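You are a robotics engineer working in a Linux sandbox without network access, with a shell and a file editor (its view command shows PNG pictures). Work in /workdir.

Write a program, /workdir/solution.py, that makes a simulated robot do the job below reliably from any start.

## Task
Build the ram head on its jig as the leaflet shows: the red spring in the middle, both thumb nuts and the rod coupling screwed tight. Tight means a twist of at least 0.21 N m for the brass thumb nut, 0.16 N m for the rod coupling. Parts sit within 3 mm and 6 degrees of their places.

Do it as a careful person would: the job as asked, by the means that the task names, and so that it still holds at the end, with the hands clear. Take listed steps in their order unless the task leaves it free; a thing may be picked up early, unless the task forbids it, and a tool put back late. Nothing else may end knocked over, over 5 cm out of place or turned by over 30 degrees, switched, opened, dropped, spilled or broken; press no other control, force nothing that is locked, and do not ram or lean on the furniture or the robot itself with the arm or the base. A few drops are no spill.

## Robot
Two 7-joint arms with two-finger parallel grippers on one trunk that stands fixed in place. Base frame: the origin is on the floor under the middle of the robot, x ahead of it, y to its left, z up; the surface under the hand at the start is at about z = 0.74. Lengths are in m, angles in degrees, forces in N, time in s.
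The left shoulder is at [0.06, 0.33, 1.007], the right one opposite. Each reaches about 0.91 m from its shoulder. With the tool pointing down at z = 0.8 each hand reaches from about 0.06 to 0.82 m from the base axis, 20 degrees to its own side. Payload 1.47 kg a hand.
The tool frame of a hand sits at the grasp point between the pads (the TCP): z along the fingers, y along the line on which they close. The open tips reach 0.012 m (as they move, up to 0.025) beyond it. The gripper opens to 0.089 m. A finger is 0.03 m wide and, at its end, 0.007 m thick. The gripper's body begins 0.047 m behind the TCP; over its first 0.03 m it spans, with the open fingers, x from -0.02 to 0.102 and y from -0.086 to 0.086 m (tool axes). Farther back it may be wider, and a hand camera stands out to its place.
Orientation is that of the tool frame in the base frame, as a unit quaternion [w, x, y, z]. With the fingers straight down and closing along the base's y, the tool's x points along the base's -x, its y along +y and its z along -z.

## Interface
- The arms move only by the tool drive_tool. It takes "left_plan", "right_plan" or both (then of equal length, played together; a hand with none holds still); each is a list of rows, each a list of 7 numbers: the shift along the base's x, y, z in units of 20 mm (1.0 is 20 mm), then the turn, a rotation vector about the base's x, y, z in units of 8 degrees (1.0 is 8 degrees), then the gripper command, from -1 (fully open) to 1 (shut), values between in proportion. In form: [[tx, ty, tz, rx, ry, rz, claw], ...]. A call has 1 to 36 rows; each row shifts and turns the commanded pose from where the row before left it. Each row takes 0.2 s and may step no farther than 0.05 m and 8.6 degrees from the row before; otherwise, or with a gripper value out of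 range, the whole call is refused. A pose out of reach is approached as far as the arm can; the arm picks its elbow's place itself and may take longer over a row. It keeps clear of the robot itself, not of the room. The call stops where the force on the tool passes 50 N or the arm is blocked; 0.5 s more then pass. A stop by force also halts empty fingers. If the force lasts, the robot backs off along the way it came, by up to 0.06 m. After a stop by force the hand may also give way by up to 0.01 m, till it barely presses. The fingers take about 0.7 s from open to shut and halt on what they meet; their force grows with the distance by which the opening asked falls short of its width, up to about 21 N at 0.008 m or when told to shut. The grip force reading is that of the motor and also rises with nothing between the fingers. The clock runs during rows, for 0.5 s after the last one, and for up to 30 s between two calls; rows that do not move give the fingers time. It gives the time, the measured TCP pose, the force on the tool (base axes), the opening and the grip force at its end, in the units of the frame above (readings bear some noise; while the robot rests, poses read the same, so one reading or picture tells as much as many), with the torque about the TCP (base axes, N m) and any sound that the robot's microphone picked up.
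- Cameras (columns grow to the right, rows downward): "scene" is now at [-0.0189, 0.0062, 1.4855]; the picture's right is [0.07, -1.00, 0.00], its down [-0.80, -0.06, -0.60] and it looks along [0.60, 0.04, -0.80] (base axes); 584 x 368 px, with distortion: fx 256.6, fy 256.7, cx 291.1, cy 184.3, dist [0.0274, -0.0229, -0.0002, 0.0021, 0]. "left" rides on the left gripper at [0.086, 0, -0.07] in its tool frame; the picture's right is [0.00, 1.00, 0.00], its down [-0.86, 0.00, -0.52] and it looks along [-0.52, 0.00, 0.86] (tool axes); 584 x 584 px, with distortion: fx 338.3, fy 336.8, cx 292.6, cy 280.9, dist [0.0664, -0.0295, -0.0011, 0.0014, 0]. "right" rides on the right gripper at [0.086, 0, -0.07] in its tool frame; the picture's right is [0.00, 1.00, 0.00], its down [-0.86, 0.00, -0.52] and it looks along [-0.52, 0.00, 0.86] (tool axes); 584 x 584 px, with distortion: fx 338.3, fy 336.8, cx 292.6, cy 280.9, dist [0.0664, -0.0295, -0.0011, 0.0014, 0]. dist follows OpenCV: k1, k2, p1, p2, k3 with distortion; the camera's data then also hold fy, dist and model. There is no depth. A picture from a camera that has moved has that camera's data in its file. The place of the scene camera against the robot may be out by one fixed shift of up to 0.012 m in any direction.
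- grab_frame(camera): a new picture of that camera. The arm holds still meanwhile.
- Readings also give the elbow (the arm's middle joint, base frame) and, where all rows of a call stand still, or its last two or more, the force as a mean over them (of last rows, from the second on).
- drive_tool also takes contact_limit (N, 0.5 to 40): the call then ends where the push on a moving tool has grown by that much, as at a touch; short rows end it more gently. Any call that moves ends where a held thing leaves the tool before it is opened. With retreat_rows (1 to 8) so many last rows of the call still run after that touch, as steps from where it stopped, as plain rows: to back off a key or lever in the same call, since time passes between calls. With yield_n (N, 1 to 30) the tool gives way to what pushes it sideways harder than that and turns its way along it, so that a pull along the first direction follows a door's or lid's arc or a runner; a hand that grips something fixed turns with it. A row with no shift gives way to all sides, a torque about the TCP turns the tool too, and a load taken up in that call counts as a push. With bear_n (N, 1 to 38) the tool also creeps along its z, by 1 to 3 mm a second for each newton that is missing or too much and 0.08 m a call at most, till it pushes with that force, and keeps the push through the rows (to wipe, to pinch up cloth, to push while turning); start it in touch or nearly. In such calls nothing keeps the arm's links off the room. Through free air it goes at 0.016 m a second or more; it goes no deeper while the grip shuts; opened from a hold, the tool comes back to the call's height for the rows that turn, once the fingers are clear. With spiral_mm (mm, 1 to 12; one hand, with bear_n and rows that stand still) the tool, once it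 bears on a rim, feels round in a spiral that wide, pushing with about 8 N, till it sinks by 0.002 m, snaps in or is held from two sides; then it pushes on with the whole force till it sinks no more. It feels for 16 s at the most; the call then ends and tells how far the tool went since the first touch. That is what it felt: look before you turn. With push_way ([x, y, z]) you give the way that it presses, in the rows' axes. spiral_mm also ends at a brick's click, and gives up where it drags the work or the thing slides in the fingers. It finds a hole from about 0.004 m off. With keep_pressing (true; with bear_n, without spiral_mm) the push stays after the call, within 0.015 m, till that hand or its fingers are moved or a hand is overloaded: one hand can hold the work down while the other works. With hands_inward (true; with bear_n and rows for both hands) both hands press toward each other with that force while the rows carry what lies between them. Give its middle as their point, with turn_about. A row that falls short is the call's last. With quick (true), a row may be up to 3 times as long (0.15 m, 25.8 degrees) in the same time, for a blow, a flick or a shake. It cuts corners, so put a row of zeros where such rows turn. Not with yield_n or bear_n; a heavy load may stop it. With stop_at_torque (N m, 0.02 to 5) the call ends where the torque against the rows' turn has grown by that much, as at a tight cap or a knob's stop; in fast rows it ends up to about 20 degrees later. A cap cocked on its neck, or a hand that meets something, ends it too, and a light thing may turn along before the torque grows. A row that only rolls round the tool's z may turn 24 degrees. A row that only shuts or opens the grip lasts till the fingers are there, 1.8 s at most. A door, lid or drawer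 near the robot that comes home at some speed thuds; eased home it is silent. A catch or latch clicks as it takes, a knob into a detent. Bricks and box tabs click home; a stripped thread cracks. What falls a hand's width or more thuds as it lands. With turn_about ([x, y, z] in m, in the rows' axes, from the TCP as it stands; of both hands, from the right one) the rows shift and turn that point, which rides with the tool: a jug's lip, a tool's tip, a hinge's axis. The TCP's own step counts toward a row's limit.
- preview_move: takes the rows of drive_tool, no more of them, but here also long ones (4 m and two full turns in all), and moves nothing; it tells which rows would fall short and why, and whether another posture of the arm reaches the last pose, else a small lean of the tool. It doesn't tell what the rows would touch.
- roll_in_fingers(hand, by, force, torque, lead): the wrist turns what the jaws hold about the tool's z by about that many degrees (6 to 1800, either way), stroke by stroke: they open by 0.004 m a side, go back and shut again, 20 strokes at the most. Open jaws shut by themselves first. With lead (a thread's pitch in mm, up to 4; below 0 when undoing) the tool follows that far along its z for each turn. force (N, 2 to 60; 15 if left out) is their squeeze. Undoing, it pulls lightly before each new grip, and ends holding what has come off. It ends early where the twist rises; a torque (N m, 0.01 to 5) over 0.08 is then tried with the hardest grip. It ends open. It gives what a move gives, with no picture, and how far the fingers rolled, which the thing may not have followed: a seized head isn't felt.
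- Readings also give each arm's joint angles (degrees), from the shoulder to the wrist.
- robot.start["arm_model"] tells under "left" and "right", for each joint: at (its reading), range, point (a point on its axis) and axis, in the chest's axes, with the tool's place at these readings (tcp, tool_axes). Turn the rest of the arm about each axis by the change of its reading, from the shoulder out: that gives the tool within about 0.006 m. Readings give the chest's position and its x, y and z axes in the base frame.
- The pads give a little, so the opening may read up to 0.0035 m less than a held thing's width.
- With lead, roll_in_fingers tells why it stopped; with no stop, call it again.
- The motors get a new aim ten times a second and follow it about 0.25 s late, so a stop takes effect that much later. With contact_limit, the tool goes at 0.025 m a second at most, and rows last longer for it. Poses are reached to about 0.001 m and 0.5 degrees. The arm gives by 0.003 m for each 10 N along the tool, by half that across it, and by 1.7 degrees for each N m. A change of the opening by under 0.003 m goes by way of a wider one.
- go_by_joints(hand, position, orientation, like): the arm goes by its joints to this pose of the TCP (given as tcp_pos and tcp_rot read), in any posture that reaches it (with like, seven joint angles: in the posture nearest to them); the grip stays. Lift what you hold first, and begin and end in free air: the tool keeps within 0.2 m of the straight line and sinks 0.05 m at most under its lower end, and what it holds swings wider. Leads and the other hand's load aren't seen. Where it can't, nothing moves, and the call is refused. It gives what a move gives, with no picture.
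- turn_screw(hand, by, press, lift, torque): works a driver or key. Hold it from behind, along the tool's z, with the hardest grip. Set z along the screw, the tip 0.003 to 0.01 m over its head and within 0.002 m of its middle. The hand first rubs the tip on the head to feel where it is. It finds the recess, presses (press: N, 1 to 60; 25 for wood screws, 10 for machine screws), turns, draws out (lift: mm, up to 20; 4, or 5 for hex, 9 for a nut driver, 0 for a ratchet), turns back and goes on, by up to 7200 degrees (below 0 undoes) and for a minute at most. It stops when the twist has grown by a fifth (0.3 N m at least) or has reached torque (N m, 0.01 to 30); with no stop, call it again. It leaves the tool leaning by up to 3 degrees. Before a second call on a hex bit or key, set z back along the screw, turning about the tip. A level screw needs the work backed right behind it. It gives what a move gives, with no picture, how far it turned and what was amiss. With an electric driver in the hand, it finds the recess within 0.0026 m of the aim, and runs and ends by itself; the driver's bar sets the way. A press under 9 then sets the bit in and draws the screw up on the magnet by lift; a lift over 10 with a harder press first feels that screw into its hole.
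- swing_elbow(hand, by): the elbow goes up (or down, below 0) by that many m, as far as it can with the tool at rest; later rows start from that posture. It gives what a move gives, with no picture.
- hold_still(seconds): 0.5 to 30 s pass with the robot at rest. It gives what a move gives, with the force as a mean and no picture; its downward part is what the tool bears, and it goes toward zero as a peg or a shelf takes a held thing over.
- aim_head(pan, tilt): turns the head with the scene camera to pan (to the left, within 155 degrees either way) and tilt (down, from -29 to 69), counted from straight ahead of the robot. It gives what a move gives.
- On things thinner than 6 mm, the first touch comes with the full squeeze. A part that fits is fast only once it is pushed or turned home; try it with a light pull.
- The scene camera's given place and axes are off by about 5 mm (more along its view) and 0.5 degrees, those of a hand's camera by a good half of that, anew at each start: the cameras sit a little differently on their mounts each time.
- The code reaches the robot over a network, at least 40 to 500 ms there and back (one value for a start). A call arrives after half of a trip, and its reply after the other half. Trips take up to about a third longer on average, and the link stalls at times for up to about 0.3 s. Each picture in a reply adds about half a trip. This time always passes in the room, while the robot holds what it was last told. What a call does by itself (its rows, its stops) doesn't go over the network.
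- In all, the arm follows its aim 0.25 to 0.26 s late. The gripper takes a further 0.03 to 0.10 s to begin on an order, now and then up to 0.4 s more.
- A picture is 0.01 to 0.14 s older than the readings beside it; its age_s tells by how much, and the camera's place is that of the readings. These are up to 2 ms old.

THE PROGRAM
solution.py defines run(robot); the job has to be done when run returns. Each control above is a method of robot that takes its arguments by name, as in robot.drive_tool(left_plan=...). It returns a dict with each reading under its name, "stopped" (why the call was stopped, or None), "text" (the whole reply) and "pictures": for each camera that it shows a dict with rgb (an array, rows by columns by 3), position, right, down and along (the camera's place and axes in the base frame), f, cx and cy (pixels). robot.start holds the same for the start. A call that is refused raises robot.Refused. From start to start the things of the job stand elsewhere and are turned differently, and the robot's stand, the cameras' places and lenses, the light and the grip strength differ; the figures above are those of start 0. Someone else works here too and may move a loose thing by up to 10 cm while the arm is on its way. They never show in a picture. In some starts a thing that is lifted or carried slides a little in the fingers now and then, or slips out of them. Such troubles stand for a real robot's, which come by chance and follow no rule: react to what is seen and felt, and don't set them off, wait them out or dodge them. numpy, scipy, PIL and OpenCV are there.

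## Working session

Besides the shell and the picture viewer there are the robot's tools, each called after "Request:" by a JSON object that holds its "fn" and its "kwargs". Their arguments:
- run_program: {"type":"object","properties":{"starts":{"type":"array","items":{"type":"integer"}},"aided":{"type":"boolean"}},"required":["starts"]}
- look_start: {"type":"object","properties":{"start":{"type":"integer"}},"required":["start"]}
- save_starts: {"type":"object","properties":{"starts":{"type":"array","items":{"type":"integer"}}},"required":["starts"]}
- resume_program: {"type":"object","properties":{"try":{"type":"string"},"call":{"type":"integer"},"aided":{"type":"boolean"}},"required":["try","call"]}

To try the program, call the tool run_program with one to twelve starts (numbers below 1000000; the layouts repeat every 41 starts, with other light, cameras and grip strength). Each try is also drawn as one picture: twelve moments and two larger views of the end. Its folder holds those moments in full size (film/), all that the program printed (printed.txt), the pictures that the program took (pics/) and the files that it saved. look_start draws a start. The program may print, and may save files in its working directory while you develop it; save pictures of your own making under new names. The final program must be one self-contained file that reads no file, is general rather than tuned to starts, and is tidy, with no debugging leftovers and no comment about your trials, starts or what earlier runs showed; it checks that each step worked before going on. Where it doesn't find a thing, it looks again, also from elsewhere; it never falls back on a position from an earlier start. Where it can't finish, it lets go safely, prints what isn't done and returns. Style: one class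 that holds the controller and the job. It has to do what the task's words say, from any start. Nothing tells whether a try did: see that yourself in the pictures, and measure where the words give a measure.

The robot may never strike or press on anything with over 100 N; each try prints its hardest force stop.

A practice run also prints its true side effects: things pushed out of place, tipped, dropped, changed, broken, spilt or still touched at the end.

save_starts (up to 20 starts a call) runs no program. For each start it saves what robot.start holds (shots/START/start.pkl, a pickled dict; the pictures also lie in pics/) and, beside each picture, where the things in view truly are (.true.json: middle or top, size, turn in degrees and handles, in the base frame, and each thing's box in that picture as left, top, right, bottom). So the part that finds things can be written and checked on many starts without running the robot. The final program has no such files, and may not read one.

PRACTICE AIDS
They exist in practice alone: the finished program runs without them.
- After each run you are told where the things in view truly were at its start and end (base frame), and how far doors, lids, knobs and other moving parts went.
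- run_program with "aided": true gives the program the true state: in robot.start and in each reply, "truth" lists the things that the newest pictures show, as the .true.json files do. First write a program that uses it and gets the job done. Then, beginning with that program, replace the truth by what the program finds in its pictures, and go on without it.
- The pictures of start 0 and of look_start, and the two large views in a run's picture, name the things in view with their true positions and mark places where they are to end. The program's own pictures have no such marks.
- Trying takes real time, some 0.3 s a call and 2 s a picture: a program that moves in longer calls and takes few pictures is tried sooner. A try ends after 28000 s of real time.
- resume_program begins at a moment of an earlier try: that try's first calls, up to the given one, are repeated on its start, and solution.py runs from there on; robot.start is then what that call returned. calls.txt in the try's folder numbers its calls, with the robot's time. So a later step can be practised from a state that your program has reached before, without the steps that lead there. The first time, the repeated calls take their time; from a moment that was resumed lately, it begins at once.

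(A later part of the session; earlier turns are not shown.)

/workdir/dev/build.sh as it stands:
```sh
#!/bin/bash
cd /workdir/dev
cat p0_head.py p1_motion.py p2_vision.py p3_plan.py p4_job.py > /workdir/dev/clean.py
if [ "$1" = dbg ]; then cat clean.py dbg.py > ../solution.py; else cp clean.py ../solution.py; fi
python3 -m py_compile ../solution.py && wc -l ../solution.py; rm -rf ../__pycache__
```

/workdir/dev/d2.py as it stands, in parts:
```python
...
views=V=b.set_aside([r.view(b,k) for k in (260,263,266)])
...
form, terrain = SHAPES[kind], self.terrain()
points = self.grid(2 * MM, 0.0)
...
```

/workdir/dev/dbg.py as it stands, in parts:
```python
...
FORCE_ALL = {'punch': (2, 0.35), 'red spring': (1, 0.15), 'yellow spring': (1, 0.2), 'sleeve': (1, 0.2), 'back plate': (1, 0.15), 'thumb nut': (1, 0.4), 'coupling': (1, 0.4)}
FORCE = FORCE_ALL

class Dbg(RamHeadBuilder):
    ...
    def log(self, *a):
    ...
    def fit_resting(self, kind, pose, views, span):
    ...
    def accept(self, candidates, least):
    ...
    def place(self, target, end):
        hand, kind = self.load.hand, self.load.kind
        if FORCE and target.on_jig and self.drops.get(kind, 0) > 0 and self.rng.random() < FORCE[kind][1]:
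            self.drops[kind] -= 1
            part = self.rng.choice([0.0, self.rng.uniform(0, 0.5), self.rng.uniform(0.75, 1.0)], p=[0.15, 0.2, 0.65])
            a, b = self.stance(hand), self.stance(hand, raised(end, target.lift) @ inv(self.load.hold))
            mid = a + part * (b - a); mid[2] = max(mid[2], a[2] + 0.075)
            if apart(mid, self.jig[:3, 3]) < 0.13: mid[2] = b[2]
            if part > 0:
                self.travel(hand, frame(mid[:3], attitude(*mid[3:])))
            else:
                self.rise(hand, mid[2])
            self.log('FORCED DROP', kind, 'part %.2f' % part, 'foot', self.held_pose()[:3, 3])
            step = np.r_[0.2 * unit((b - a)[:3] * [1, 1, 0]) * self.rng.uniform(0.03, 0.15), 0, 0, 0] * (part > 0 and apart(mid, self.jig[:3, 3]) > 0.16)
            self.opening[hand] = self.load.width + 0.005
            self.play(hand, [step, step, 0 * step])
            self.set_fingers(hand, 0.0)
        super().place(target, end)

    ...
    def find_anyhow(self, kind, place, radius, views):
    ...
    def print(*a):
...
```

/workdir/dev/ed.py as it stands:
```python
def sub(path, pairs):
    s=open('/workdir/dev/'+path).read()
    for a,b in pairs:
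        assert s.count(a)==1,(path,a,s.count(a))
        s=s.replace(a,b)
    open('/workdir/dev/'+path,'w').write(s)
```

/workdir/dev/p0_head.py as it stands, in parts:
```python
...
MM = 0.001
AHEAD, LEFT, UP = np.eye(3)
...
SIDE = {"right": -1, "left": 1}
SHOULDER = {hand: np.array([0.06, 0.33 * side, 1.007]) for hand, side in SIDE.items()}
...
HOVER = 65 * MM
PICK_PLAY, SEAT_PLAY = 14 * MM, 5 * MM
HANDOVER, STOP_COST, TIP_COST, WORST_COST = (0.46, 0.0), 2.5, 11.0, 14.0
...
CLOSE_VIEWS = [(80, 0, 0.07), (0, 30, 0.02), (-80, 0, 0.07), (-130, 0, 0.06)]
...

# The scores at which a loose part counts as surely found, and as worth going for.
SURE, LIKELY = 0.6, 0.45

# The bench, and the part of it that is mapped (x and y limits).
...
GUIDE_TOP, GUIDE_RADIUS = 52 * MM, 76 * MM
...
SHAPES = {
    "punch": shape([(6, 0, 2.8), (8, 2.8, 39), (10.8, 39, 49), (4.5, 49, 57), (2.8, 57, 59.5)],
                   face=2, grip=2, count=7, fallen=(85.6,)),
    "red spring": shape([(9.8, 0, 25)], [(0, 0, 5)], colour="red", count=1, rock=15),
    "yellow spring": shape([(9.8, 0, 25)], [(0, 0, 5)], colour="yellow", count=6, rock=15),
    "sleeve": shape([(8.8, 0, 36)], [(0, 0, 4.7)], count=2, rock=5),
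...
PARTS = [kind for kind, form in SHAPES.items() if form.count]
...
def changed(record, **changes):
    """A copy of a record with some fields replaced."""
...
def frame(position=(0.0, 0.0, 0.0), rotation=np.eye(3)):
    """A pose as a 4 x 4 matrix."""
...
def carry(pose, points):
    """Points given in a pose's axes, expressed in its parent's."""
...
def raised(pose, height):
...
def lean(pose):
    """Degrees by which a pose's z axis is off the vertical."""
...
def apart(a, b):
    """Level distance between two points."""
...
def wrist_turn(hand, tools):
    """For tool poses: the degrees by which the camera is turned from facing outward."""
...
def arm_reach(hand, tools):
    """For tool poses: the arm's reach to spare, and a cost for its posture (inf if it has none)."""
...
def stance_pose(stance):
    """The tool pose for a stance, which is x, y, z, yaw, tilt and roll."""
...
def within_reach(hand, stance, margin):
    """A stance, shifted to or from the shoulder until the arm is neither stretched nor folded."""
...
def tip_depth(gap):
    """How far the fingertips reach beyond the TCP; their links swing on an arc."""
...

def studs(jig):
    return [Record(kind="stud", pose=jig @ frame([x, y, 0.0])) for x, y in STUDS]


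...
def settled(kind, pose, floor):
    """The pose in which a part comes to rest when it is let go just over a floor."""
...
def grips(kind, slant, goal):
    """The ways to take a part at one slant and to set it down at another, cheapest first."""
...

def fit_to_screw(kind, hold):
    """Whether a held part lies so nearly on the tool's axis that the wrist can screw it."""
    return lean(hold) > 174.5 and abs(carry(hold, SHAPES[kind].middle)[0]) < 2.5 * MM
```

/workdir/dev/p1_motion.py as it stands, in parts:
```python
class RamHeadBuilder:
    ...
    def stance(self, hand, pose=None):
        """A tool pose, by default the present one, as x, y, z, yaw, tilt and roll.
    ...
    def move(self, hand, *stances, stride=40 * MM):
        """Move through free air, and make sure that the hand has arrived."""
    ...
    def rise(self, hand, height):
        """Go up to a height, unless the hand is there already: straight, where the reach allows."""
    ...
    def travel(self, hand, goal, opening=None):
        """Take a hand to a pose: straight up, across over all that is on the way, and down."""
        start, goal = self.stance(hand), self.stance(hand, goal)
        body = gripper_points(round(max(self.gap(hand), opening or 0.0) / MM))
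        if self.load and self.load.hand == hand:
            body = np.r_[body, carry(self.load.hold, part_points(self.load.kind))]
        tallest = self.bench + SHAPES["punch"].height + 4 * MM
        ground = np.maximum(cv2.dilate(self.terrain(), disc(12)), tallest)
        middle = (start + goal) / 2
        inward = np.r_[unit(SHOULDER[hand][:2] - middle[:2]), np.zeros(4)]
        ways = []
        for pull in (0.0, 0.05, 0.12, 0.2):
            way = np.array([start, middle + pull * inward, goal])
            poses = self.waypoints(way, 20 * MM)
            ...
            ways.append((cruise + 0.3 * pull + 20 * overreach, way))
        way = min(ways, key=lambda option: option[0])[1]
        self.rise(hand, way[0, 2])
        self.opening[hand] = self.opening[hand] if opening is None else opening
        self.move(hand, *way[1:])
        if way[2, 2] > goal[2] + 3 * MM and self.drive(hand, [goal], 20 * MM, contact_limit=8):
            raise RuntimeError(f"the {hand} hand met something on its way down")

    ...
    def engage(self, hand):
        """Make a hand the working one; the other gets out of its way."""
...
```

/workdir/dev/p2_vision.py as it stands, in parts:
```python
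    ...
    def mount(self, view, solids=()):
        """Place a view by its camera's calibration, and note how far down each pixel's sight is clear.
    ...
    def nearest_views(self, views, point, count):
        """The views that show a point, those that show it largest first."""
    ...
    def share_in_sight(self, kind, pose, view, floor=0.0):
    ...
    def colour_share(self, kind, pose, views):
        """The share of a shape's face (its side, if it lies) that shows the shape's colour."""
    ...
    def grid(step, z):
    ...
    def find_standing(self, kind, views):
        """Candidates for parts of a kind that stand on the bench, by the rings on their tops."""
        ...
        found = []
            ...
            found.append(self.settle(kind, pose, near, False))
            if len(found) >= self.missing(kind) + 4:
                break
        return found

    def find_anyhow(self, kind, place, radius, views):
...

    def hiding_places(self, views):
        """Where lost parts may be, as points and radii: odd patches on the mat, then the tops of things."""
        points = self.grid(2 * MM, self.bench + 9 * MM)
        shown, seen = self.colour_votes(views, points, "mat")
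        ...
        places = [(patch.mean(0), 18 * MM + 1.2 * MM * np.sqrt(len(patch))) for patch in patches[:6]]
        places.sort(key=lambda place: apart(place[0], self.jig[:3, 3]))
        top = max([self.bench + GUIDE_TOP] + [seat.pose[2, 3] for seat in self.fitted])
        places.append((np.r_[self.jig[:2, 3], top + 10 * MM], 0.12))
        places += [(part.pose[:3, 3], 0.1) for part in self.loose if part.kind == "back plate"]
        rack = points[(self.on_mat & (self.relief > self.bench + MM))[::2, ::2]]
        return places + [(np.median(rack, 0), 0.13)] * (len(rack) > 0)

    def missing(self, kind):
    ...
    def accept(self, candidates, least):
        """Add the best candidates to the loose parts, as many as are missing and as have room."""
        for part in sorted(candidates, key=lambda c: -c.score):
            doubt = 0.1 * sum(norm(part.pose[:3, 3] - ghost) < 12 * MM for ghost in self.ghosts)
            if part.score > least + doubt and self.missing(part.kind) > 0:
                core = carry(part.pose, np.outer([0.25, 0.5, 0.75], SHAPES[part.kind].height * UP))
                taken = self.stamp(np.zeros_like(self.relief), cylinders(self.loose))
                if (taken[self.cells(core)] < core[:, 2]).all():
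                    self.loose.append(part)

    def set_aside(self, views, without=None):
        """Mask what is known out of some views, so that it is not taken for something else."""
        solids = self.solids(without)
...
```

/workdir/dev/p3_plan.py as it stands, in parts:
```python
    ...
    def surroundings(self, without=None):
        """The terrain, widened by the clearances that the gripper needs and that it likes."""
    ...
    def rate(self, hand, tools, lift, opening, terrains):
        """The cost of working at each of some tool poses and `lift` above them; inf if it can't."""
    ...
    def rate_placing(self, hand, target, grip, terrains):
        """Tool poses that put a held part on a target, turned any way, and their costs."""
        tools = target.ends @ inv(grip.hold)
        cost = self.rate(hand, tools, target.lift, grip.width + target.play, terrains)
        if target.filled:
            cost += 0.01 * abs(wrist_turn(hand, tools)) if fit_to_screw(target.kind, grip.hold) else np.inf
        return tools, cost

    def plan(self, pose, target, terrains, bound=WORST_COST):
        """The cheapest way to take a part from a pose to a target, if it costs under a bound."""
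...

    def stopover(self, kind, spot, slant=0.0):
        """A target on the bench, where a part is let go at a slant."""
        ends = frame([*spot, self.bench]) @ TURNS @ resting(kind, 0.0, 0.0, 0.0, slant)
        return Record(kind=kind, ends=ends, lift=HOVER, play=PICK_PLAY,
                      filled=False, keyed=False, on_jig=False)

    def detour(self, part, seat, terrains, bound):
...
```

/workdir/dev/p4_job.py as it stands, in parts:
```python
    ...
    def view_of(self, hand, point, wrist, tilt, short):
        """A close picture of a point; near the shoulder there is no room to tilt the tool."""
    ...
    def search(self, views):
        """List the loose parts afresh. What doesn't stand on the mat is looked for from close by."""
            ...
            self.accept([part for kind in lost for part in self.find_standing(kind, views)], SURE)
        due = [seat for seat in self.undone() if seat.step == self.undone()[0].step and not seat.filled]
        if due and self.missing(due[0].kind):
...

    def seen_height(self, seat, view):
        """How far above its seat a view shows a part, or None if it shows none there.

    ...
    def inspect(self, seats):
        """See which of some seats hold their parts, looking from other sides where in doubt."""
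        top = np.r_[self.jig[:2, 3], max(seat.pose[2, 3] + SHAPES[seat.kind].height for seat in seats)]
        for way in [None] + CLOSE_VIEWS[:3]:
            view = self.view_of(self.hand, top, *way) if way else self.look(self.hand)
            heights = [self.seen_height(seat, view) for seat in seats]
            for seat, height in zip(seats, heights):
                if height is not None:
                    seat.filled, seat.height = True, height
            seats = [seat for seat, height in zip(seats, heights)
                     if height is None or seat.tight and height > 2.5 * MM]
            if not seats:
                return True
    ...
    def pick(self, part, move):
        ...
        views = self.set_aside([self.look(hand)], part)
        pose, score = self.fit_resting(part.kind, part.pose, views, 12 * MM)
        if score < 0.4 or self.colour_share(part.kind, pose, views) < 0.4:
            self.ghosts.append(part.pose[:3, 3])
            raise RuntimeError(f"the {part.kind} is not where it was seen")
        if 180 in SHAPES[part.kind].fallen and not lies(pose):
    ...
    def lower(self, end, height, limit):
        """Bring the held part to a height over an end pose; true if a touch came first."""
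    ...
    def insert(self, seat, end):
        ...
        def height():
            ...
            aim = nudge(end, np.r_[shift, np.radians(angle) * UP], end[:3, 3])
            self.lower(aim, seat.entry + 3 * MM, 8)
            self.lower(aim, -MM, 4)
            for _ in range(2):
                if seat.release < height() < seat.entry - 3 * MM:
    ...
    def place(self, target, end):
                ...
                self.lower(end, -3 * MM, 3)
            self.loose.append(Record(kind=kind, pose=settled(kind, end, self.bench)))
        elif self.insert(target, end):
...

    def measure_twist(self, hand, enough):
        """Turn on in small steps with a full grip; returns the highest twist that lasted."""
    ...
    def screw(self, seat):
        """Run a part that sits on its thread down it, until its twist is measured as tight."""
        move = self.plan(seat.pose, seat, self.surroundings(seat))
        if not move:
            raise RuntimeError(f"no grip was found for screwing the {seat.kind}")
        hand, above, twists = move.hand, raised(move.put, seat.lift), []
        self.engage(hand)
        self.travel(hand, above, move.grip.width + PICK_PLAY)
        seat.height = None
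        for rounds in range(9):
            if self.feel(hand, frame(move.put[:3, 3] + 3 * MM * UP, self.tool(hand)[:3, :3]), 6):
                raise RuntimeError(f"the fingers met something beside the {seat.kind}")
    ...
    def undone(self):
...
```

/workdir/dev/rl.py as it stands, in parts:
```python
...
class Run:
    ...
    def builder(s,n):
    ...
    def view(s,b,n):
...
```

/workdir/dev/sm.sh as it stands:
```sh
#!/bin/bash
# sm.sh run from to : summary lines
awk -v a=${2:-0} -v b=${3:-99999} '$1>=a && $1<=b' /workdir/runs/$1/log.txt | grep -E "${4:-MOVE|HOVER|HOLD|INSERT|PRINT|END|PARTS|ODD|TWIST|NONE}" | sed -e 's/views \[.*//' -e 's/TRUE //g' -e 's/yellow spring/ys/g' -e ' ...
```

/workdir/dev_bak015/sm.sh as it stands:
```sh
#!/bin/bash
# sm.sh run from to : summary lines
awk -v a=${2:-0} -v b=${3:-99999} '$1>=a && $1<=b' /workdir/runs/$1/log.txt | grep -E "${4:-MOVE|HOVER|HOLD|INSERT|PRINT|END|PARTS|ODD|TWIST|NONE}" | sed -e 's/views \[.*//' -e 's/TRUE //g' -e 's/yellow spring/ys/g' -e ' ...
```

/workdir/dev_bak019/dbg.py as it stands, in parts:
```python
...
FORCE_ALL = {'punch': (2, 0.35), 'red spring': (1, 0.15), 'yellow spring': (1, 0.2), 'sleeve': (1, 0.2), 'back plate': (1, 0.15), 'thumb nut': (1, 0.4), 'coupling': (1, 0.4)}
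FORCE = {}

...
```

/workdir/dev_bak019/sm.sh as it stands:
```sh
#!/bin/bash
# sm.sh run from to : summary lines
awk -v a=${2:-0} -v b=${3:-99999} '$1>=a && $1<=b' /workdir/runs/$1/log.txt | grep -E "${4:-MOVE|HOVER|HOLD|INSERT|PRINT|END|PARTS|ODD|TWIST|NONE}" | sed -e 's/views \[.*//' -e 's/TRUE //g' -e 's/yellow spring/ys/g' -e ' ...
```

View /tmp/m.png

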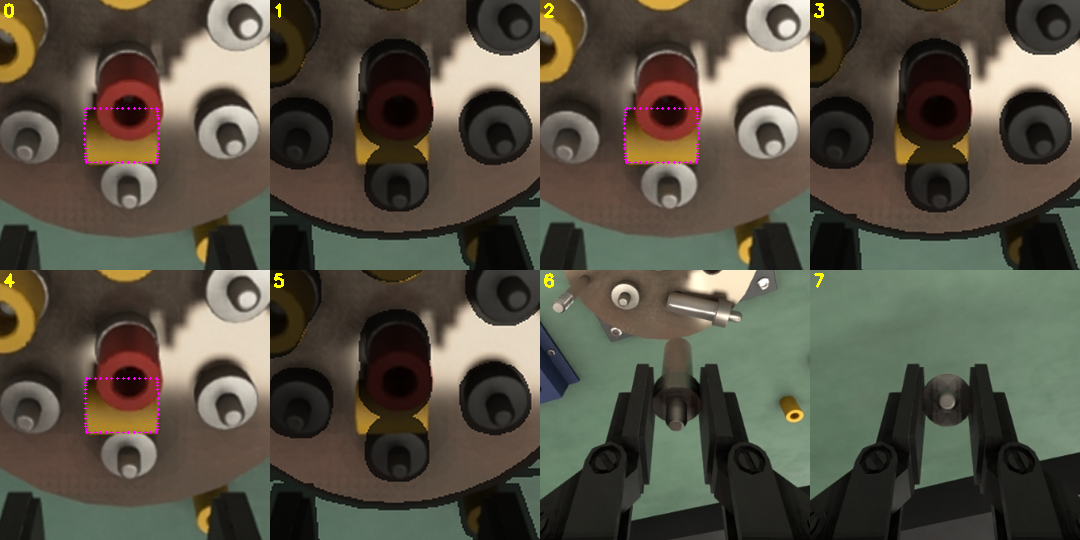

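```bash
cd /workdir/dev; ./sm.sh 020_start90 66 216 "MOVE|PRINT|ODD|FORCED|HUNT|cands|PARTS|SEEN" | cut -c1-170 | grep -v "SEEN.*0\.00" | head -50; grep HUNT ../runs/020_start90/log.txt | head -5 | cut -c1-200
cat > f4.py <<'EOF'
from rl import *
for hand,s in (('left',[0.7321,0.1599,0.9763,85,0,0]),('right',[0.7479,-0.3431,0.9998,-101,0,0]),('right',[0.7381,-0.3405,0.998,-261,0,0]),('left',[0.7224,0.1546,0.9802,245.6,0,0])):
    print(arm_reach(hand,stance_pose(np.array(s,float))[None]))
EOF
python3 f4.py
```

```text
 72 158.4 FORCED DROP punch part 0.87 foot [ 0.6362 -0.0663 0.8644]
 74 161.3 PRINT Setback: the part slipped out of the fingers
 118 259.7 SEEN punch score 0.15 col 0.50 d [-0.2 0.6 -3.2] NONE punch err [ 52.1 19.5 -18.2] tilt 82
 118 259.7 SEEN punch score 0.07 col 0.25 d [-0.3 0.6 -3.4] NONE punch err [ 93.6 19.6 -18.2] tilt 82
 118 259.7 SEEN punch score 0.16 col 0.31 d [ 0.6 0.6 -4. ] NONE punch err [ 72.7 55.5 -18.2] tilt 82
 118 259.7 SEEN punch score 0.09 col 0.56 d [-0.1 0.2 -0.5] NONE punch err [ 31.2 55.4 -18.2] tilt 82
 118 259.7 SEEN punch score 0.12 col 0.62 d [-0.6 1.2 -4. ] NONE punch err [ 10.6 19.4 -18.2] tilt 82
 118 259.7 SEEN punch score 0.05 col 0.75 d [ 0.1 -0.2 1.3] NONE punch err [ 31.4 -16.5 -18.2] tilt 82
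 118 259.7 SEEN punch score 0.06 col 0.25 d [-0. -0.1 0.8] NONE punch err [ 72.9 -16.4 -18.2] tilt 82
 121 265.8 SEEN punch score 0.20 col 0.38 d [-0.1 -0.1 0.1] NONE punch err [ 52.1 19.5 -18.2] tilt 82
 121 265.8 SEEN punch score 0.05 col 0.31 d [-0.4 0.1 -1.7] NONE punch err [ 93.6 19.6 -18.2] tilt 82
 121 265.8 SEEN punch score 0.11 col 0.31 d [-0.4 -0.1 -1.3] NONE punch err [ 72.7 55.5 -18.2] tilt 82
 121 265.8 SEEN punch score 0.11 col 0.31 d [41.1 0. -1.3] NONE punch err [ 31.2 55.4 -18.2] tilt 82
 121 265.8 SEEN punch score 0.11 col 0.31 d [61.7 36. -1.3] NONE punch err [ 10.6 19.4 -18.2] tilt 82
 121 265.8 SEEN punch score 0.08 col 0.38 d [ 0. 0.4 -1.2] NONE punch err [ 31.4 -16.5 -18.2] tilt 82
 121 265.8 SEEN punch score 0.09 col 0.31 d [-0.5 0.4 -2.3] NONE punch err [ 72.9 -16.4 -18.2] tilt 82
 124 271.2 SEEN punch score 0.07 col 0.31 d [-1.2 0.6 -4. ] NONE punch err [ 52.1 19.5 -18.2] tilt 82
 124 271.2 SEEN punch score 0.03 col 0.25 d [-0.6 -0.1 -3.8] NONE punch err [ 93.6 19.6 -18.2] tilt 82
 124 271.2 SEEN punch score 0.01 col 0.25 d [-0.4 -0.2 -3.1] NONE punch err [ 72.7 55.5 -18.2] tilt 82
 124 271.2 SEEN punch score 0.06 col 0.25 d [-1.2 0. -4. ] NONE punch err [ 31.2 55.4 -18.2] tilt 82
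 124 271.2 SEEN punch score 0.15 col 0.75 d [ 0.6 -1.2 -2. ] NONE punch err [ 10.6 19.4 -18.2] tilt 82
 124 271.2 SEEN punch score 0.07 col 0.31 d [-0.4 -0. -1.2] NONE punch err [ 31.4 -16.5 -18.2] tilt 82
 124 271.2 SEEN punch score 0.06 col 0.31 d [-1.2 1.2 -4. ] NONE punch err [ 72.9 -16.4 -18.2] tilt 82
 133 290.3 HUNT punch [0.916 0.415 0.75 ] r 0.024 
 142 314.3 HUNT punch [ 0.66 -0.079 0.803] r 0.120 
 151 362.9 HUNT punch [0.774 0.127 0.741] r 0.100 
 160 410.5 HUNT punch [0.59 0.176 0.75 ] r 0.130 
 160 410.5 cands 0.45 took [] left [('punch', 0.44, 86, [0.608, -0.098, 0.802]), ('punch', 0.42, 61, [0.608, -0.096, 0.812]), ('punch', 0.4, 72, [0.608, -0.098, 0.808])]
 160 410.5 ODDpunch [0.608, -0.099, 0.802] tilt 82
 160 410.5 PARTS 454s jig [ 0.6601 -0.0795 0.7411] yaw 0.13 missing {'punch': 1} 
 160 410.5 MOVE punch #0 right SEAT cost 0.5 from [ 0.544 -0.08 0.798] yaw -150 tilt 0 to [ 0.66 -0.079 0.82 ] yaw -150 tilt 0 across 0 depth 12.0 (4s, real 893)
 180 476.3 SEEN punch score 0.66 col 1.00 d [ 0.1 0.1 -1.2] punch err [0.1 0.5 0.8] tilt 0
 180 476.3 MOVE punch #1 right SEAT cost 0.1 from [ 0.537 -0.034 0.798] yaw -140 tilt 1 to [ 0.701 -0.08 0.82 ] yaw -150 tilt 1 across 0 depth 12.0 (1s, real 953)
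 198 505.1 SEEN punch score 0.68 col 1.00 d [ 0.4 -0.1 -2. ] punch err [-0.4 0.6 0.8] tilt 0
 198 505.1 MOVE punch #2 left SEAT cost 1.5 from [0.624 0.313 0.806] yaw 170 tilt 9 to [ 0.679 -0.041 0.828] yaw 130 tilt 9 across 0 depth 3.5 (29s, real 1022)
 133  290.3    HUNT punch [0.916 0.415 0.75 ] r 0.024 views [130, 133, 127] 8s [(0.18, 54), (0.16, 53), (0.15, 54), (0.13, 72)]
 142  314.3    HUNT punch [ 0.66  -0.079  0.803] r 0.120 views [139, 136, 142] 82s [(0.44, 86), (0.42, 61), (0.4, 72), (0.35, 92)]
 151  362.9    HUNT punch [0.774 0.127 0.741] r 0.100 views [148, 145, 151] 66s [(0.21, 36), (0.21, 18), (0.19, 54), (0.19, 86)]
 160  410.5    HUNT punch [0.59  0.176 0.75 ] r 0.130 views [157, 160, 154] 82s [(0.29, 80), (0.29, 54), (0.26, 86), (0.26, 36)]
 333  765.7    HUNT punch [0.461 0.002 0.75 ] r 0.036 views [330, 333, 327] 14s [(0.69, 83), (0.69, 86), (0.43, 54), (0.4, 86)]
(array([-0.0054]), array([0.]))
(array([-0.0086]), array([0.]))
(array([0.0012]), array([0.]))
(array([0.0009]), array([0.]))
```

```bash
cd /workdir/dev; cat > f5.py <<'EOF'
import re,glob,collections,numpy as np
D=collections.defaultdict(list);H=collections.defaultdict(list)
for f in glob.glob('/workdir/runs/0[12][0679]_*/log.txt'):
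    for l in open(f):
        m=re.search(r'   (?:part|ODD) ([a-z ]+) \[.*lean (\d+) score ([\d.]+)',l)
        if m: D[m[1],int(m[2])>30].append(float(m[3]))
        m=re.search(r'HOVER ([a-z ]+) score ([\d.-]+) col.* tilt (\d+)',l)
        if m: H[m[1],0 if int(m[3])<30 else 90 if int(m[3])<150 else 180].append(float(m[2]))
for T in (D,H):
    for k in sorted(T): print(k,len(T[k]),np.percentile(T[k],[0,2,10,50,100]).round(2))
    print()
EOF
python3 f5.py; grep -h "PARTS" ../runs/0[12]*/log.txt | sed -e 's/.*jig \[//' -e 's/\].*//' | awk '{printf "%.2f %.2f\n",$1,$2}' | sort | uniq | tr '\n' ';'
```

```text
('back plate', False) 113 [0.59 0.63 0.68 1.08 1.14]
('coupling', False) 132 [0.46 0.48 0.5  0.85 0.94]
('coupling', True) 2 [0.45 0.45 0.47 0.57 0.68]
('punch', False) 318 [0.16 0.46 0.54 0.78 1.01]
('punch', True) 102 [0.15 0.15 0.19 0.32 0.76]
('red spring', False) 74 [0.63 0.78 0.82 1.21 1.25]
('red spring', True) 2 [0.97 0.97 0.98 1.   1.02]
('sleeve', False) 212 [0.62 0.63 0.67 0.88 1.06]
('sleeve', True) 2 [0.86 0.86 0.86 0.86 0.86]
('thumb nut', False) 246 [0.57 0.63 0.74 1.08 1.19]
('thumb nut', True) 3 [0.49 0.5  0.54 0.75 0.77]
('yellow spring', False) 535 [0.68 0.78 0.81 1.19 1.25]
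('yellow spring', True) 7 [0.77 0.77 0.78 0.79 0.98]

('back plate', 0) 23 [1.08 1.08 1.09 1.13 1.17]
('coupling', 0) 24 [0.59 0.64 0.81 0.88 0.92]
('punch', 0) 206 [0.08 0.5  0.55 0.84 1.1 ]
('punch', 90) 34 [0.38 0.44 0.52 0.71 0.87]
('red spring', 0) 22 [1.21 1.21 1.21 1.23 1.27]
('red spring', 90) 3 [0.38 0.41 0.52 1.09 1.12]
('red spring', 180) 1 [1.22 1.22 1.22 1.22 1.22]
('sleeve', 0) 46 [0.78 0.81 0.82 0.91 1.04]
('sleeve', 90) 3 [0.89 0.89 0.9  0.94 1.04]
('thumb nut', 0) 70 [0.48 0.6  0.89 1.09 1.22]
('thumb nut', 90) 6 [0.19 0.22 0.34 0.55 0.69]
('thumb nut', 180) 2 [0.97 0.97 0.98 1.   1.03]
('yellow spring', 0) 146 [1.13 1.15 1.18 1.22 1.26]
('yellow spring', 90) 8 [0.   0.   0.   0.75 1.06]
('yellow spring', 180) 2 [1.21 1.21 1.21 1.21 1.22]

0.61 -0.03;0.61 -0.08;0.61 -0.13;0.61 0.02;0.61 0.07;0.66 -0.08;0.66 -0.13;0.66 0.07;0.71 -0.08;0.71 0.07;
```

```bash
cd /workdir/dev; sed -i "s#0\[12\]\[0679\]_\*/log.txt')#0[12][079]_*/log.txt'):\n    if '/010_' in f: continue\n    if 1#" f5.py; python3 - <<'EOF'
s=open('/workdir/dev/f5.py').read().replace("    if 1:\n","")
open('/workdir/dev/f5.py','w').write(s)
EOF
python3 f5.py; grep -hE "   (part|ODD) (thumb nut|coupling)" ../runs/0{17,19,20}_*/log.txt | awk '$NF<0.8' | cut -c1-120 | head -30
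```

```text
('back plate', False) 86 [0.91 1.02 1.05 1.09 1.14]
('coupling', False) 105 [0.75 0.76 0.81 0.87 0.94]
('coupling', True) 2 [0.45 0.45 0.47 0.57 0.68]
('punch', False) 211 [0.48 0.68 0.73 0.83 1.01]
('punch', True) 36 [0.53 0.56 0.6  0.64 0.76]
('red spring', False) 47 [0.63 1.12 1.21 1.23 1.25]
('red spring', True) 2 [0.97 0.97 0.98 1.   1.02]
('sleeve', False) 158 [0.73 0.79 0.86 0.9  1.06]
('sleeve', True) 2 [0.86 0.86 0.86 0.86 0.86]
('thumb nut', False) 193 [0.61 0.81 1.02 1.1  1.19]
('thumb nut', True) 2 [0.75 0.75 0.75 0.76 0.77]
('yellow spring', False) 373 [1.   1.14 1.17 1.2  1.25]
('yellow spring', True) 7 [0.77 0.77 0.78 0.79 0.98]

('back plate', 0) 23 [1.08 1.08 1.09 1.13 1.17]
('coupling', 0) 24 [0.59 0.64 0.81 0.88 0.92]
('punch', 0) 175 [0.41 0.66 0.76 0.85 1.1 ]
('punch', 90) 31 [0.5  0.55 0.59 0.73 0.87]
('red spring', 0) 22 [1.21 1.21 1.21 1.23 1.27]
('red spring', 90) 3 [0.38 0.41 0.52 1.09 1.12]
('red spring', 180) 1 [1.22 1.22 1.22 1.22 1.22]
('sleeve', 0) 46 [0.78 0.81 0.82 0.91 1.04]
('sleeve', 90) 3 [0.89 0.89 0.9  0.94 1.04]
('thumb nut', 0) 70 [0.48 0.6  0.89 1.09 1.22]
('thumb nut', 90) 6 [0.19 0.22 0.34 0.55 0.69]
('thumb nut', 180) 2 [0.97 0.97 0.98 1.   1.03]
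('yellow spring', 0) 146 [1.13 1.15 1.18 1.22 1.26]
('yellow spring', 90) 8 [0.   0.   0.   0.75 1.06]
('yellow spring', 180) 2 [1.21 1.21 1.21 1.21 1.22]

  64  102.3    part coupling [ 0.6727 -0.4452  0.7407] lean 0 score 0.76
  64  100.9    part coupling [ 0.6726 -0.4448  0.7407] lean 0 score 0.76
  85  179.6    part coupling [ 0.7665 -0.4771  0.7404] lean 0 score 0.75
1337 3308.7    ODD coupling [ 0.5332 -0.1969  0.7708] lean 100 score 0.45
 124  323.6    part coupling [ 0.7172 -0.2823  0.7409] lean 0 score 0.77
 970 1911.7    ODD thumb nut [0.4396 0.0157 0.7454] lean 0 score 0.61
1021 1997.5    ODD thumb nut [0.4385 0.0129 0.7437] lean 0 score 0.62
1072 2082.3    part thumb nut [0.4396 0.0112 0.7407] lean 0 score 0.63
1346 2604.4    ODD thumb nut [ 0.8104 -0.1393  0.7408] lean 0 score 0.62
1415 2738.0    ODD thumb nut [ 0.811  -0.1324  0.7542] lean 90 score 0.77
1578 3186.9    ODD thumb nut [0.4051 0.0143 0.7542] lean 90 score 0.75
1711 3585.7    ODD coupling [ 0.7743 -0.2511  0.756 ] lean 90 score 0.68
```

```bash
cd /workdir/dev; cat > /tmp/e4.py <<'EOF'
from ed import sub
sub('p0_head.py',[
('''# The scores at which a loose part counts as surely found, and as worth going for.
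SURE, LIKELY = 0.6, 0.45
''','''# The scores at which a loose part counts as surely found, and as worth going for,
# and what a brightly coloured part must score to count as standing.
SURE, LIKELY, SURE_IN_COLOUR = 0.6, 0.38, 0.8
'''),
('''def fit_to_screw(kind, hold):
    """Whether a held part lies so nearly on the tool's axis that the wrist can screw it."""
    return lean(hold) > 174.5 and abs(carry(hold, SHAPES[kind].middle)[0]) < 2.5 * MM
''','''def screwing_grips(kind):
    """The grips that put a part so nearly on the tool's axis that the wrist can screw it."""
    return [changed(grip, cost=grip.cost + 0.6 * max(175 - lean(grip.hold), 0)) for grip in grips(kind, 0, 0)
            if lean(grip.hold) > 170 and abs(carry(grip.hold, SHAPES[kind].middle)[0]) < MM]
'''),
('''def studs(jig):
''','''def centre(part):
    return carry(part.pose, SHAPES[part.kind].height / 2 * UP)


def studs(jig):
'''),
])
sub('p1_motion.py',[
('''        way = min(ways, key=lambda option: option[0])[1]
        self.rise(hand, way[0, 2])
        self.opening[hand] = self.opening[hand] if opening is None else opening
        self.move(hand, *way[1:])
''','''        way = min(ways, key=lambda option: option[0])[1]
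        self.rise(hand, way[0, 2])
        self.opening[hand] = self.opening[hand] if opening is None else opening
        self.move(hand, *[within_reach(hand, stance, 0.0) for stance in way[1:]])
'''),
])
sub('p2_vision.py',[
('''            if len(found) >= self.missing(kind) + 4:
                break
        return found
''','''            if len(found) >= self.missing(kind) + 4:
                break
        return [part for part in found if form.colour == "grey" or part.score > SURE_IN_COLOUR]
'''),
('''    def hiding_places(self, views):
        """Where lost parts may be, as points and radii: odd patches on the mat, then the tops of things."""
''','''    def odd_patches(self, views):
        """Places on the mat where something unknown lies, as points and radii."""
'''),
('''        places.sort(key=lambda place: apart(place[0], self.jig[:3, 3]))
        top = max([self.bench + GUIDE_TOP] + [seat.pose[2, 3] for seat in self.fitted])
        places.append((np.r_[self.jig[:2, 3], top + 10 * MM], 0.12))
        places += [(part.pose[:3, 3], 0.1) for part in self.loose if part.kind == "back plate"]
        rack = points[(self.on_mat & (self.relief > self.bench + MM))[::2, ::2]]
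''','''        return sorted(places, key=lambda place: apart(place[0], self.jig[:3, 3]))

    def ledges(self):
        """The things on which a lost part may lie, as points and radii: jig, back plate and rack."""
        top = max([self.bench + GUIDE_TOP] + [seat.pose[2, 3] for seat in self.fitted])
        places = [(np.r_[self.jig[:2, 3], top + 10 * MM], 0.12)]
        places += [(part.pose[:3, 3], 0.1) for part in self.loose if part.kind == "back plate"]
        rack = self.grid(MM, self.bench + 9 * MM)[self.on_mat & (self.relief > self.bench + MM)]
'''),
('''        """Add the best candidates to the loose parts, as many as are missing and as have room."""
        for part in sorted(candidates, key=lambda c: -c.score):
            doubt = 0.1 * sum(norm(part.pose[:3, 3] - ghost) < 12 * MM for ghost in self.ghosts)
            if part.score > least + doubt and self.missing(part.kind) > 0:
''','''        """Add the best candidates to the loose parts, as many as are missing and as have room.

        A candidate counts for less where a part was once looked for in vain.
        """
        def merit(part):
            misses = sum(norm(centre(part) - ghost) < 12 * MM for ghost in self.ghosts)
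            return part.score * (0.75 + 0.25 * 0.5 ** misses)

        for part in sorted(candidates, key=merit, reverse=True):
            if merit(part) > least and self.missing(part.kind) > 0:
'''),
])
sub('p3_plan.py',[
('''        cost = self.rate(hand, tools, target.lift, grip.width + target.play, terrains)
        if target.filled:
            cost += 0.01 * abs(wrist_turn(hand, tools)) if fit_to_screw(target.kind, grip.hold) else np.inf
        return tools, cost
''','''        return tools, self.rate(hand, tools, target.lift, grip.width + target.play, terrains)
'''),
('''        return Record(kind=kind, ends=ends, lift=HOVER, play=PICK_PLAY,
                      filled=False, keyed=False, on_jig=False)
''','''        return Record(kind=kind, ends=ends, lift=HOVER, play=PICK_PLAY, keyed=False, on_jig=False)
'''),
('''    def stopover(self, kind, spot, slant=0.0):
''','''    def plan_screwing(self, seat):
        """The best hand, tool pose and grip for screwing the part on a seat."""
        terrains, ways = self.surroundings(seat), []
        for hand, grip in itertools.product(SIDE, screwing_grips(seat.kind)):
            tools, costs = self.rate_placing(hand, changed(seat, play=grip.play), grip, terrains)
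            costs += grip.cost + 0.5 * (hand != self.hand) + 0.01 * abs(wrist_turn(hand, tools))
            ways.append((costs.min(), hand, tools[costs.argmin()], grip))
        cost, *way = min(ways, key=lambda option: option[0])
        if cost > WORST_COST:
            raise RuntimeError(f"no grip was found for screwing the {seat.kind}")
        return way

    def stopover(self, kind, spot, slant=0.0):
'''),
])
s=open('p4_job.py').read()
i=s.index('        due = [seat for seat in self.undone()'); j=s.index('    def seen_height(')
s=s[:i]+'''        found = self.hunt(self.odd_patches(self.set_aside(views)))
        due = [seat for seat in self.undone() if seat.step == self.undone()[0].step and not seat.filled]
        if due and self.missing(due[0].kind):
            self.inspect(due)
        self.accept(found + self.hunt(self.ledges()), LIKELY)

    def hunt(self, places):
        """Look closely at some places until no part is missing; returns all the candidates."""
        found = []
        for place, radius in places:
            lost = [kind for kind in PARTS if self.missing(kind)]
            if lost:
                hand = min(SIDE, key=lambda h: apart(place, SHOULDER[h]) - 0.1 * (h == self.hand))
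                close = [self.view_of(hand, place, *way) for way in CLOSE_VIEWS[:3]]
                close = self.set_aside(self.nearest_views(close, place, 3))
                found += [part for kind in lost for part in self.find_anyhow(kind, place, radius, close)]
                self.accept(found, SURE)
        return found

'''+s[j:]
open('p4_job.py','w').write(s)
sub('p4_job.py',[
('''        """See which of some seats hold their parts, looking from other sides where in doubt."""
''','''        """See which of some seats hold their parts, looking from other sides where in doubt.

        A part that was not put on its seat, but may have fallen onto it, must show twice.
        """
'''),
('''        for way in [None] + CLOSE_VIEWS[:3]:
''','''        for way in [None] + CLOSE_VIEWS:
'''),
('''                    seat.filled, seat.height = True, height
            seats = [seat for seat, height in zip(seats, heights)
                     if height is None or seat.tight and height > 2.5 * MM]
''','''                    seat.filled, seat.height = seat.filled or seat.height is not None, height
            seats = [seat for seat, height in zip(seats, heights)
                     if height is None or not seat.filled or seat.tight and height > 2.5 * MM]
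'''),
('''        pose, score = self.fit_resting(part.kind, part.pose, views, 12 * MM)
        if score < 0.4 or self.colour_share(part.kind, pose, views) < 0.4:
            self.ghosts.append(part.pose[:3, 3])
''','''        if self.share_in_sight(part.kind, part.pose, views[0]) < 0.5:
            self.mount(views[0])
        pose, score = self.fit_resting(part.kind, part.pose, views, 12 * MM)
        if score < min(0.4, 0.75 * part.score) or self.colour_share(part.kind, pose, views) < 0.4:
            self.ghosts.append(centre(part))
'''),
('''            self.lower(aim, seat.entry + 3 * MM, 8)
            self.lower(aim, -MM, 4)
            for _''','''            if self.lower(aim, seat.entry + 3 * MM, 8) and height() > seat.entry + 7 * MM:
                return False
            self.lower(aim, -MM, 4)
            for _'''),
('''Record(kind=kind, pose=settled(kind, end, self.bench))''','''Record(kind=kind, pose=settled(kind, end, self.bench), score=SURE)'''),
('''        move = self.plan(seat.pose, seat, self.surroundings(seat))
        if not move:
            raise RuntimeError(f"no grip was found for screwing the {seat.kind}")
        hand, above, twists = move.hand, raised(move.put, seat.lift), []
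        self.engage(hand)
        self.travel(hand, above, move.grip.width + PICK_PLAY)
''','''        hand, tool, grip = self.plan_screwing(seat)
        above, twists = raised(tool, seat.lift), []
        self.engage(hand)
        self.travel(hand, above, grip.width + grip.play)
'''),
('''frame(move.put[:3, 3] + 3 * MM * UP, self.tool(hand)[:3, :3])''','''frame(tool[:3, 3] + 3 * MM * UP, self.tool(hand)[:3, :3])'''),
])
sub('dbg.py',[("FORCE = FORCE_ALL","FORCE = {}"),
("    def measure_twist(self, hand, enough):","""    def plan_screwing(self, seat):
        hand, tool, grip = out = super().plan_screwing(seat)
        self.log('SCREW', seat.kind, hand, self.stance(hand, tool).round(3), 'spare', arm_reach(hand, raised(tool[None], seat.lift))[0].round(3))
        return out

    def measure_twist(self, hand, enough):""")])
EOF
PYTHONPATH=. python3 /tmp/e4.py; ./build.sh dbg; awk 'length>110{print FILENAME":"FNR": "length": "$0}' p?_*.py; grep -n "centre\b" p2_vision.py | head
cat > f6.py <<'EOF'
from rl import *
r=Run('020_start84'); b=r.builder(743); b.loose=[]; b.failed=[]; b.relief[:]=b.bench
jig0=b.jig.copy(); seats=pickle.dumps(b.seats)
for x,y in itertools.product((0.61,0.66,0.71,0.725),(-0.13,-0.08,-0.03,0.02,0.07)):
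    S=frame([x-jig0[0,3],y-jig0[1,3],0]); b.jig=S@jig0; b.seats=pickle.loads(seats); out=[]
    for s in b.seats: s.pose=S@s.pose; s.ends=S@s.ends
    for s in b.seats[17:]: s.filled=False
    for s in b.seats[17:]:
        s.filled=True; b.hand='right'
        try:
            h,t,g=b.plan_screwing(s); st=b.stance(h,t); out.append('%s yaw %4.0f tilt %.0f dep %.1f spare %3.0f'%(h[0],st[3],st[4],1000*(tip_depth(g.width)-carry(g.hold,SHAPES[s.kind].middle)[2]),1000*arm_reach(h,raised(t[None],s.lift))[0][0]))
        except RuntimeError: out.append('NONE')
    print(x,y,' | '.join(out))
EOF
python3 f6.py
```

```text
1864 ../solution.py
16:                      centre=np.array([picture["cx"], picture["cy"]]),
69:        pixels += view.centre
317:            near = [np.flatnonzero(abs(axis - centre) < 1.1 * (view.pose[2, 3] - z)) for axis, centre
504:            misses = sum(norm(centre(part) - ghost) < 12 * MM for ghost in self.ghosts)
0.61 -0.13 r yaw -170 tilt 0 dep 6.5 spare 138 | r yaw -150 tilt 0 dep 6.5 spare  97 | r yaw -160 tilt 0 dep 5.0 spare 115
0.61 -0.08 r yaw -160 tilt 0 dep 6.5 spare 124 | r yaw -150 tilt 0 dep 6.5 spare  75 | r yaw -160 tilt 0 dep 5.0 spare  97
0.61 -0.03 r yaw -160 tilt 0 dep 6.5 spare 107 | r yaw -150 tilt 0 dep 6.5 spare  49 | r yaw -150 tilt 0 dep 5.0 spare  75
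0.61 0.02 r yaw -150 tilt 0 dep 6.5 spare  86 | r yaw -140 tilt 0 dep 6.5 spare  21 | r yaw -150 tilt 0 dep 5.0 spare  51
0.61 0.07 r yaw -150 tilt 0 dep 6.5 spare  62 | l yaw  160 tilt 0 dep 6.5 spare 121 | r yaw -140 tilt 0 dep 5.0 spare  24
0.66 -0.13 r yaw -170 tilt 0 dep 6.5 spare  91 | r yaw -160 tilt 0 dep 6.5 spare  53 | r yaw -160 tilt 0 dep 5.0 spare  70
0.66 -0.08 r yaw -160 tilt 0 dep 6.5 spare  78 | r yaw -150 tilt 0 dep 6.5 spare  32 | r yaw -160 tilt 0 dep 5.0 spare  53
0.66 -0.03 r yaw -160 tilt 0 dep 6.5 spare  62 | r yaw -150 tilt 2 dep 5.0 spare  18 | r yaw -150 tilt 0 dep 5.0 spare  33
0.66 0.02 r yaw -150 tilt 0 dep 6.5 spare  42 | l yaw  160 tilt 0 dep 6.5 spare  58 | r yaw -150 tilt 2 dep 3.5 spare  19
0.66 0.07 r yaw -150 tilt 0 dep 6.5 spare  20 | l yaw  160 tilt 0 dep 6.5 spare  75 | l yaw  160 tilt 0 dep 5.0 spare  49
0.71 -0.13 r yaw -170 tilt 0 dep 6.5 spare  43 | r yaw -160 tilt 2 dep 5.0 spare  17 | r yaw -160 tilt 0 dep 5.0 spare  24
0.71 -0.08 r yaw -160 tilt 0 dep 6.5 spare  32 | r yaw -150 tilt 5 dep 5.0 spare  12 | r yaw -160 tilt 3 dep 3.5 spare  22
0.71 -0.03 r yaw -160 tilt 1 dep 5.0 spare  21 | l yaw  160 tilt 5 dep 5.0 spare  18 | r yaw -160 tilt 5 dep 3.5 spare  13
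0.71 0.02 r yaw -160 tilt 5 dep 5.0 spare  22 | l yaw  160 tilt 1 dep 6.5 spare  18 | l yaw  150 tilt 5 dep 3.5 spare   9
0.71 0.07 l yaw  150 tilt 5 dep 5.0 spare   8 | l yaw  160 tilt 0 dep 6.5 spare  29 | l yaw  160 tilt 3 dep 3.5 spare  19
0.725 -0.13 r yaw -170 tilt 0 dep 6.5 spare  29 | r yaw -160 tilt 5 dep 5.0 spare  18 | r yaw -160 tilt 2 dep 3.5 spare  19
0.725 -0.08 r yaw -160 tilt 0 dep 6.5 spare  18 | r yaw -150 tilt 7 dep 3.5 spare   8 | r yaw -160 tilt 5 dep 3.5 spare  18
0.725 -0.03 r yaw -160 tilt 4 dep 5.0 spare  22 | l yaw  160 tilt 5 dep 5.0 spare   5 | r yaw -160 tilt 7 dep 3.5 spare   9
0.725 0.02 r yaw -160 tilt 5 dep 5.0 spare   8 | l yaw  160 tilt 4 dep 5.0 spare  18 | l yaw  150 tilt 7 dep 3.5 spare   5
0.725 0.07 l yaw  150 tilt 7 dep 3.5 spare   4 | l yaw  160 tilt 1 dep 5.0 spare  19 | l yaw  160 tilt 5 dep 3.5 spare  15
```

```bash
cd /workdir/dev; cat > /tmp/e5.py <<'EOF'
from ed import sub
sub('p0_head.py',[("0.6 * max(175 - lean(grip.hold), 0)","0.6 * max(177 - lean(grip.hold), 0)")])
sub('p2_vision.py',[('''abs(axis - centre) < 1.1 * (view.pose[2, 3] - z)) for axis, centre''','''abs(axis - eye) < 1.1 * (view.pose[2, 3] - z)) for axis, eye''')])
sub('dbg.py',[("FORCE = {}","FORCE = {'punch': (1, 0.1), 'red spring': (1, 0.15), 'yellow spring': (1, 0.1), 'sleeve': (1, 0.35), 'back plate': (1, 0.4), 'thumb nut': (1, 0.35), 'coupling': (1, 0.5)}"),
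("if FORCE and target.on_jig and","if FORCE and self.jig[0, 3] < 0.69 and target.on_jig and")])
EOF
PYTHONPATH=. python3 /tmp/e5.py; ./build.sh dbg; python3 f6.py | grep ^0.71; cat > f7.py <<'EOF'
from rl import *
r=Run('020_start89'); b=r.builder(970); b.ghosts=[]
ks=[k for k in r.looks if 932<k<=970]; V=[r.view(b,k) for k in ks]
b.loose=[p for p in b.loose if p.kind!='thumb nut']; b.set_aside(V)
print([(round(p.score,2)) for p in b.find_standing('thumb nut',V)]); print(b.odd_patches(V)); print(b.ledges())
EOF
python3 f7.py
```

```text
1864 ../solution.py
0.71 -0.13 r yaw -170 tilt 0 dep 6.5 spare  43 | r yaw -160 tilt 2 dep 5.0 spare  17 | r yaw -160 tilt 0 dep 5.0 spare  24
0.71 -0.08 r yaw -160 tilt 0 dep 6.5 spare  32 | r yaw -150 tilt 4 dep 5.0 spare   7 | r yaw -160 tilt 3 dep 3.5 spare  22
0.71 -0.03 r yaw -160 tilt 1 dep 5.0 spare  21 | l yaw  160 tilt 3 dep 5.0 spare   8 | r yaw -160 tilt 3 dep 3.5 spare   3
0.71 0.02 r yaw -160 tilt 3 dep 5.0 spare  12 | l yaw  160 tilt 1 dep 6.5 spare  18 | l yaw  150 tilt 4 dep 3.5 spare   4
0.71 0.07 l yaw  150 tilt 4 dep 5.0 spare   3 | l yaw  160 tilt 0 dep 6.5 spare  29 | l yaw  160 tilt 3 dep 3.5 spare  19
[]
[(array([0.4392, 0.0163, 0.7497], dtype=float32), np.float64(0.03178695035169127))]
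[(array([ 0.7094, -0.0798,  0.8457]), 0.12), (array([0.64  , 0.177 , 0.7497], dtype=float32), 0.13)]
```

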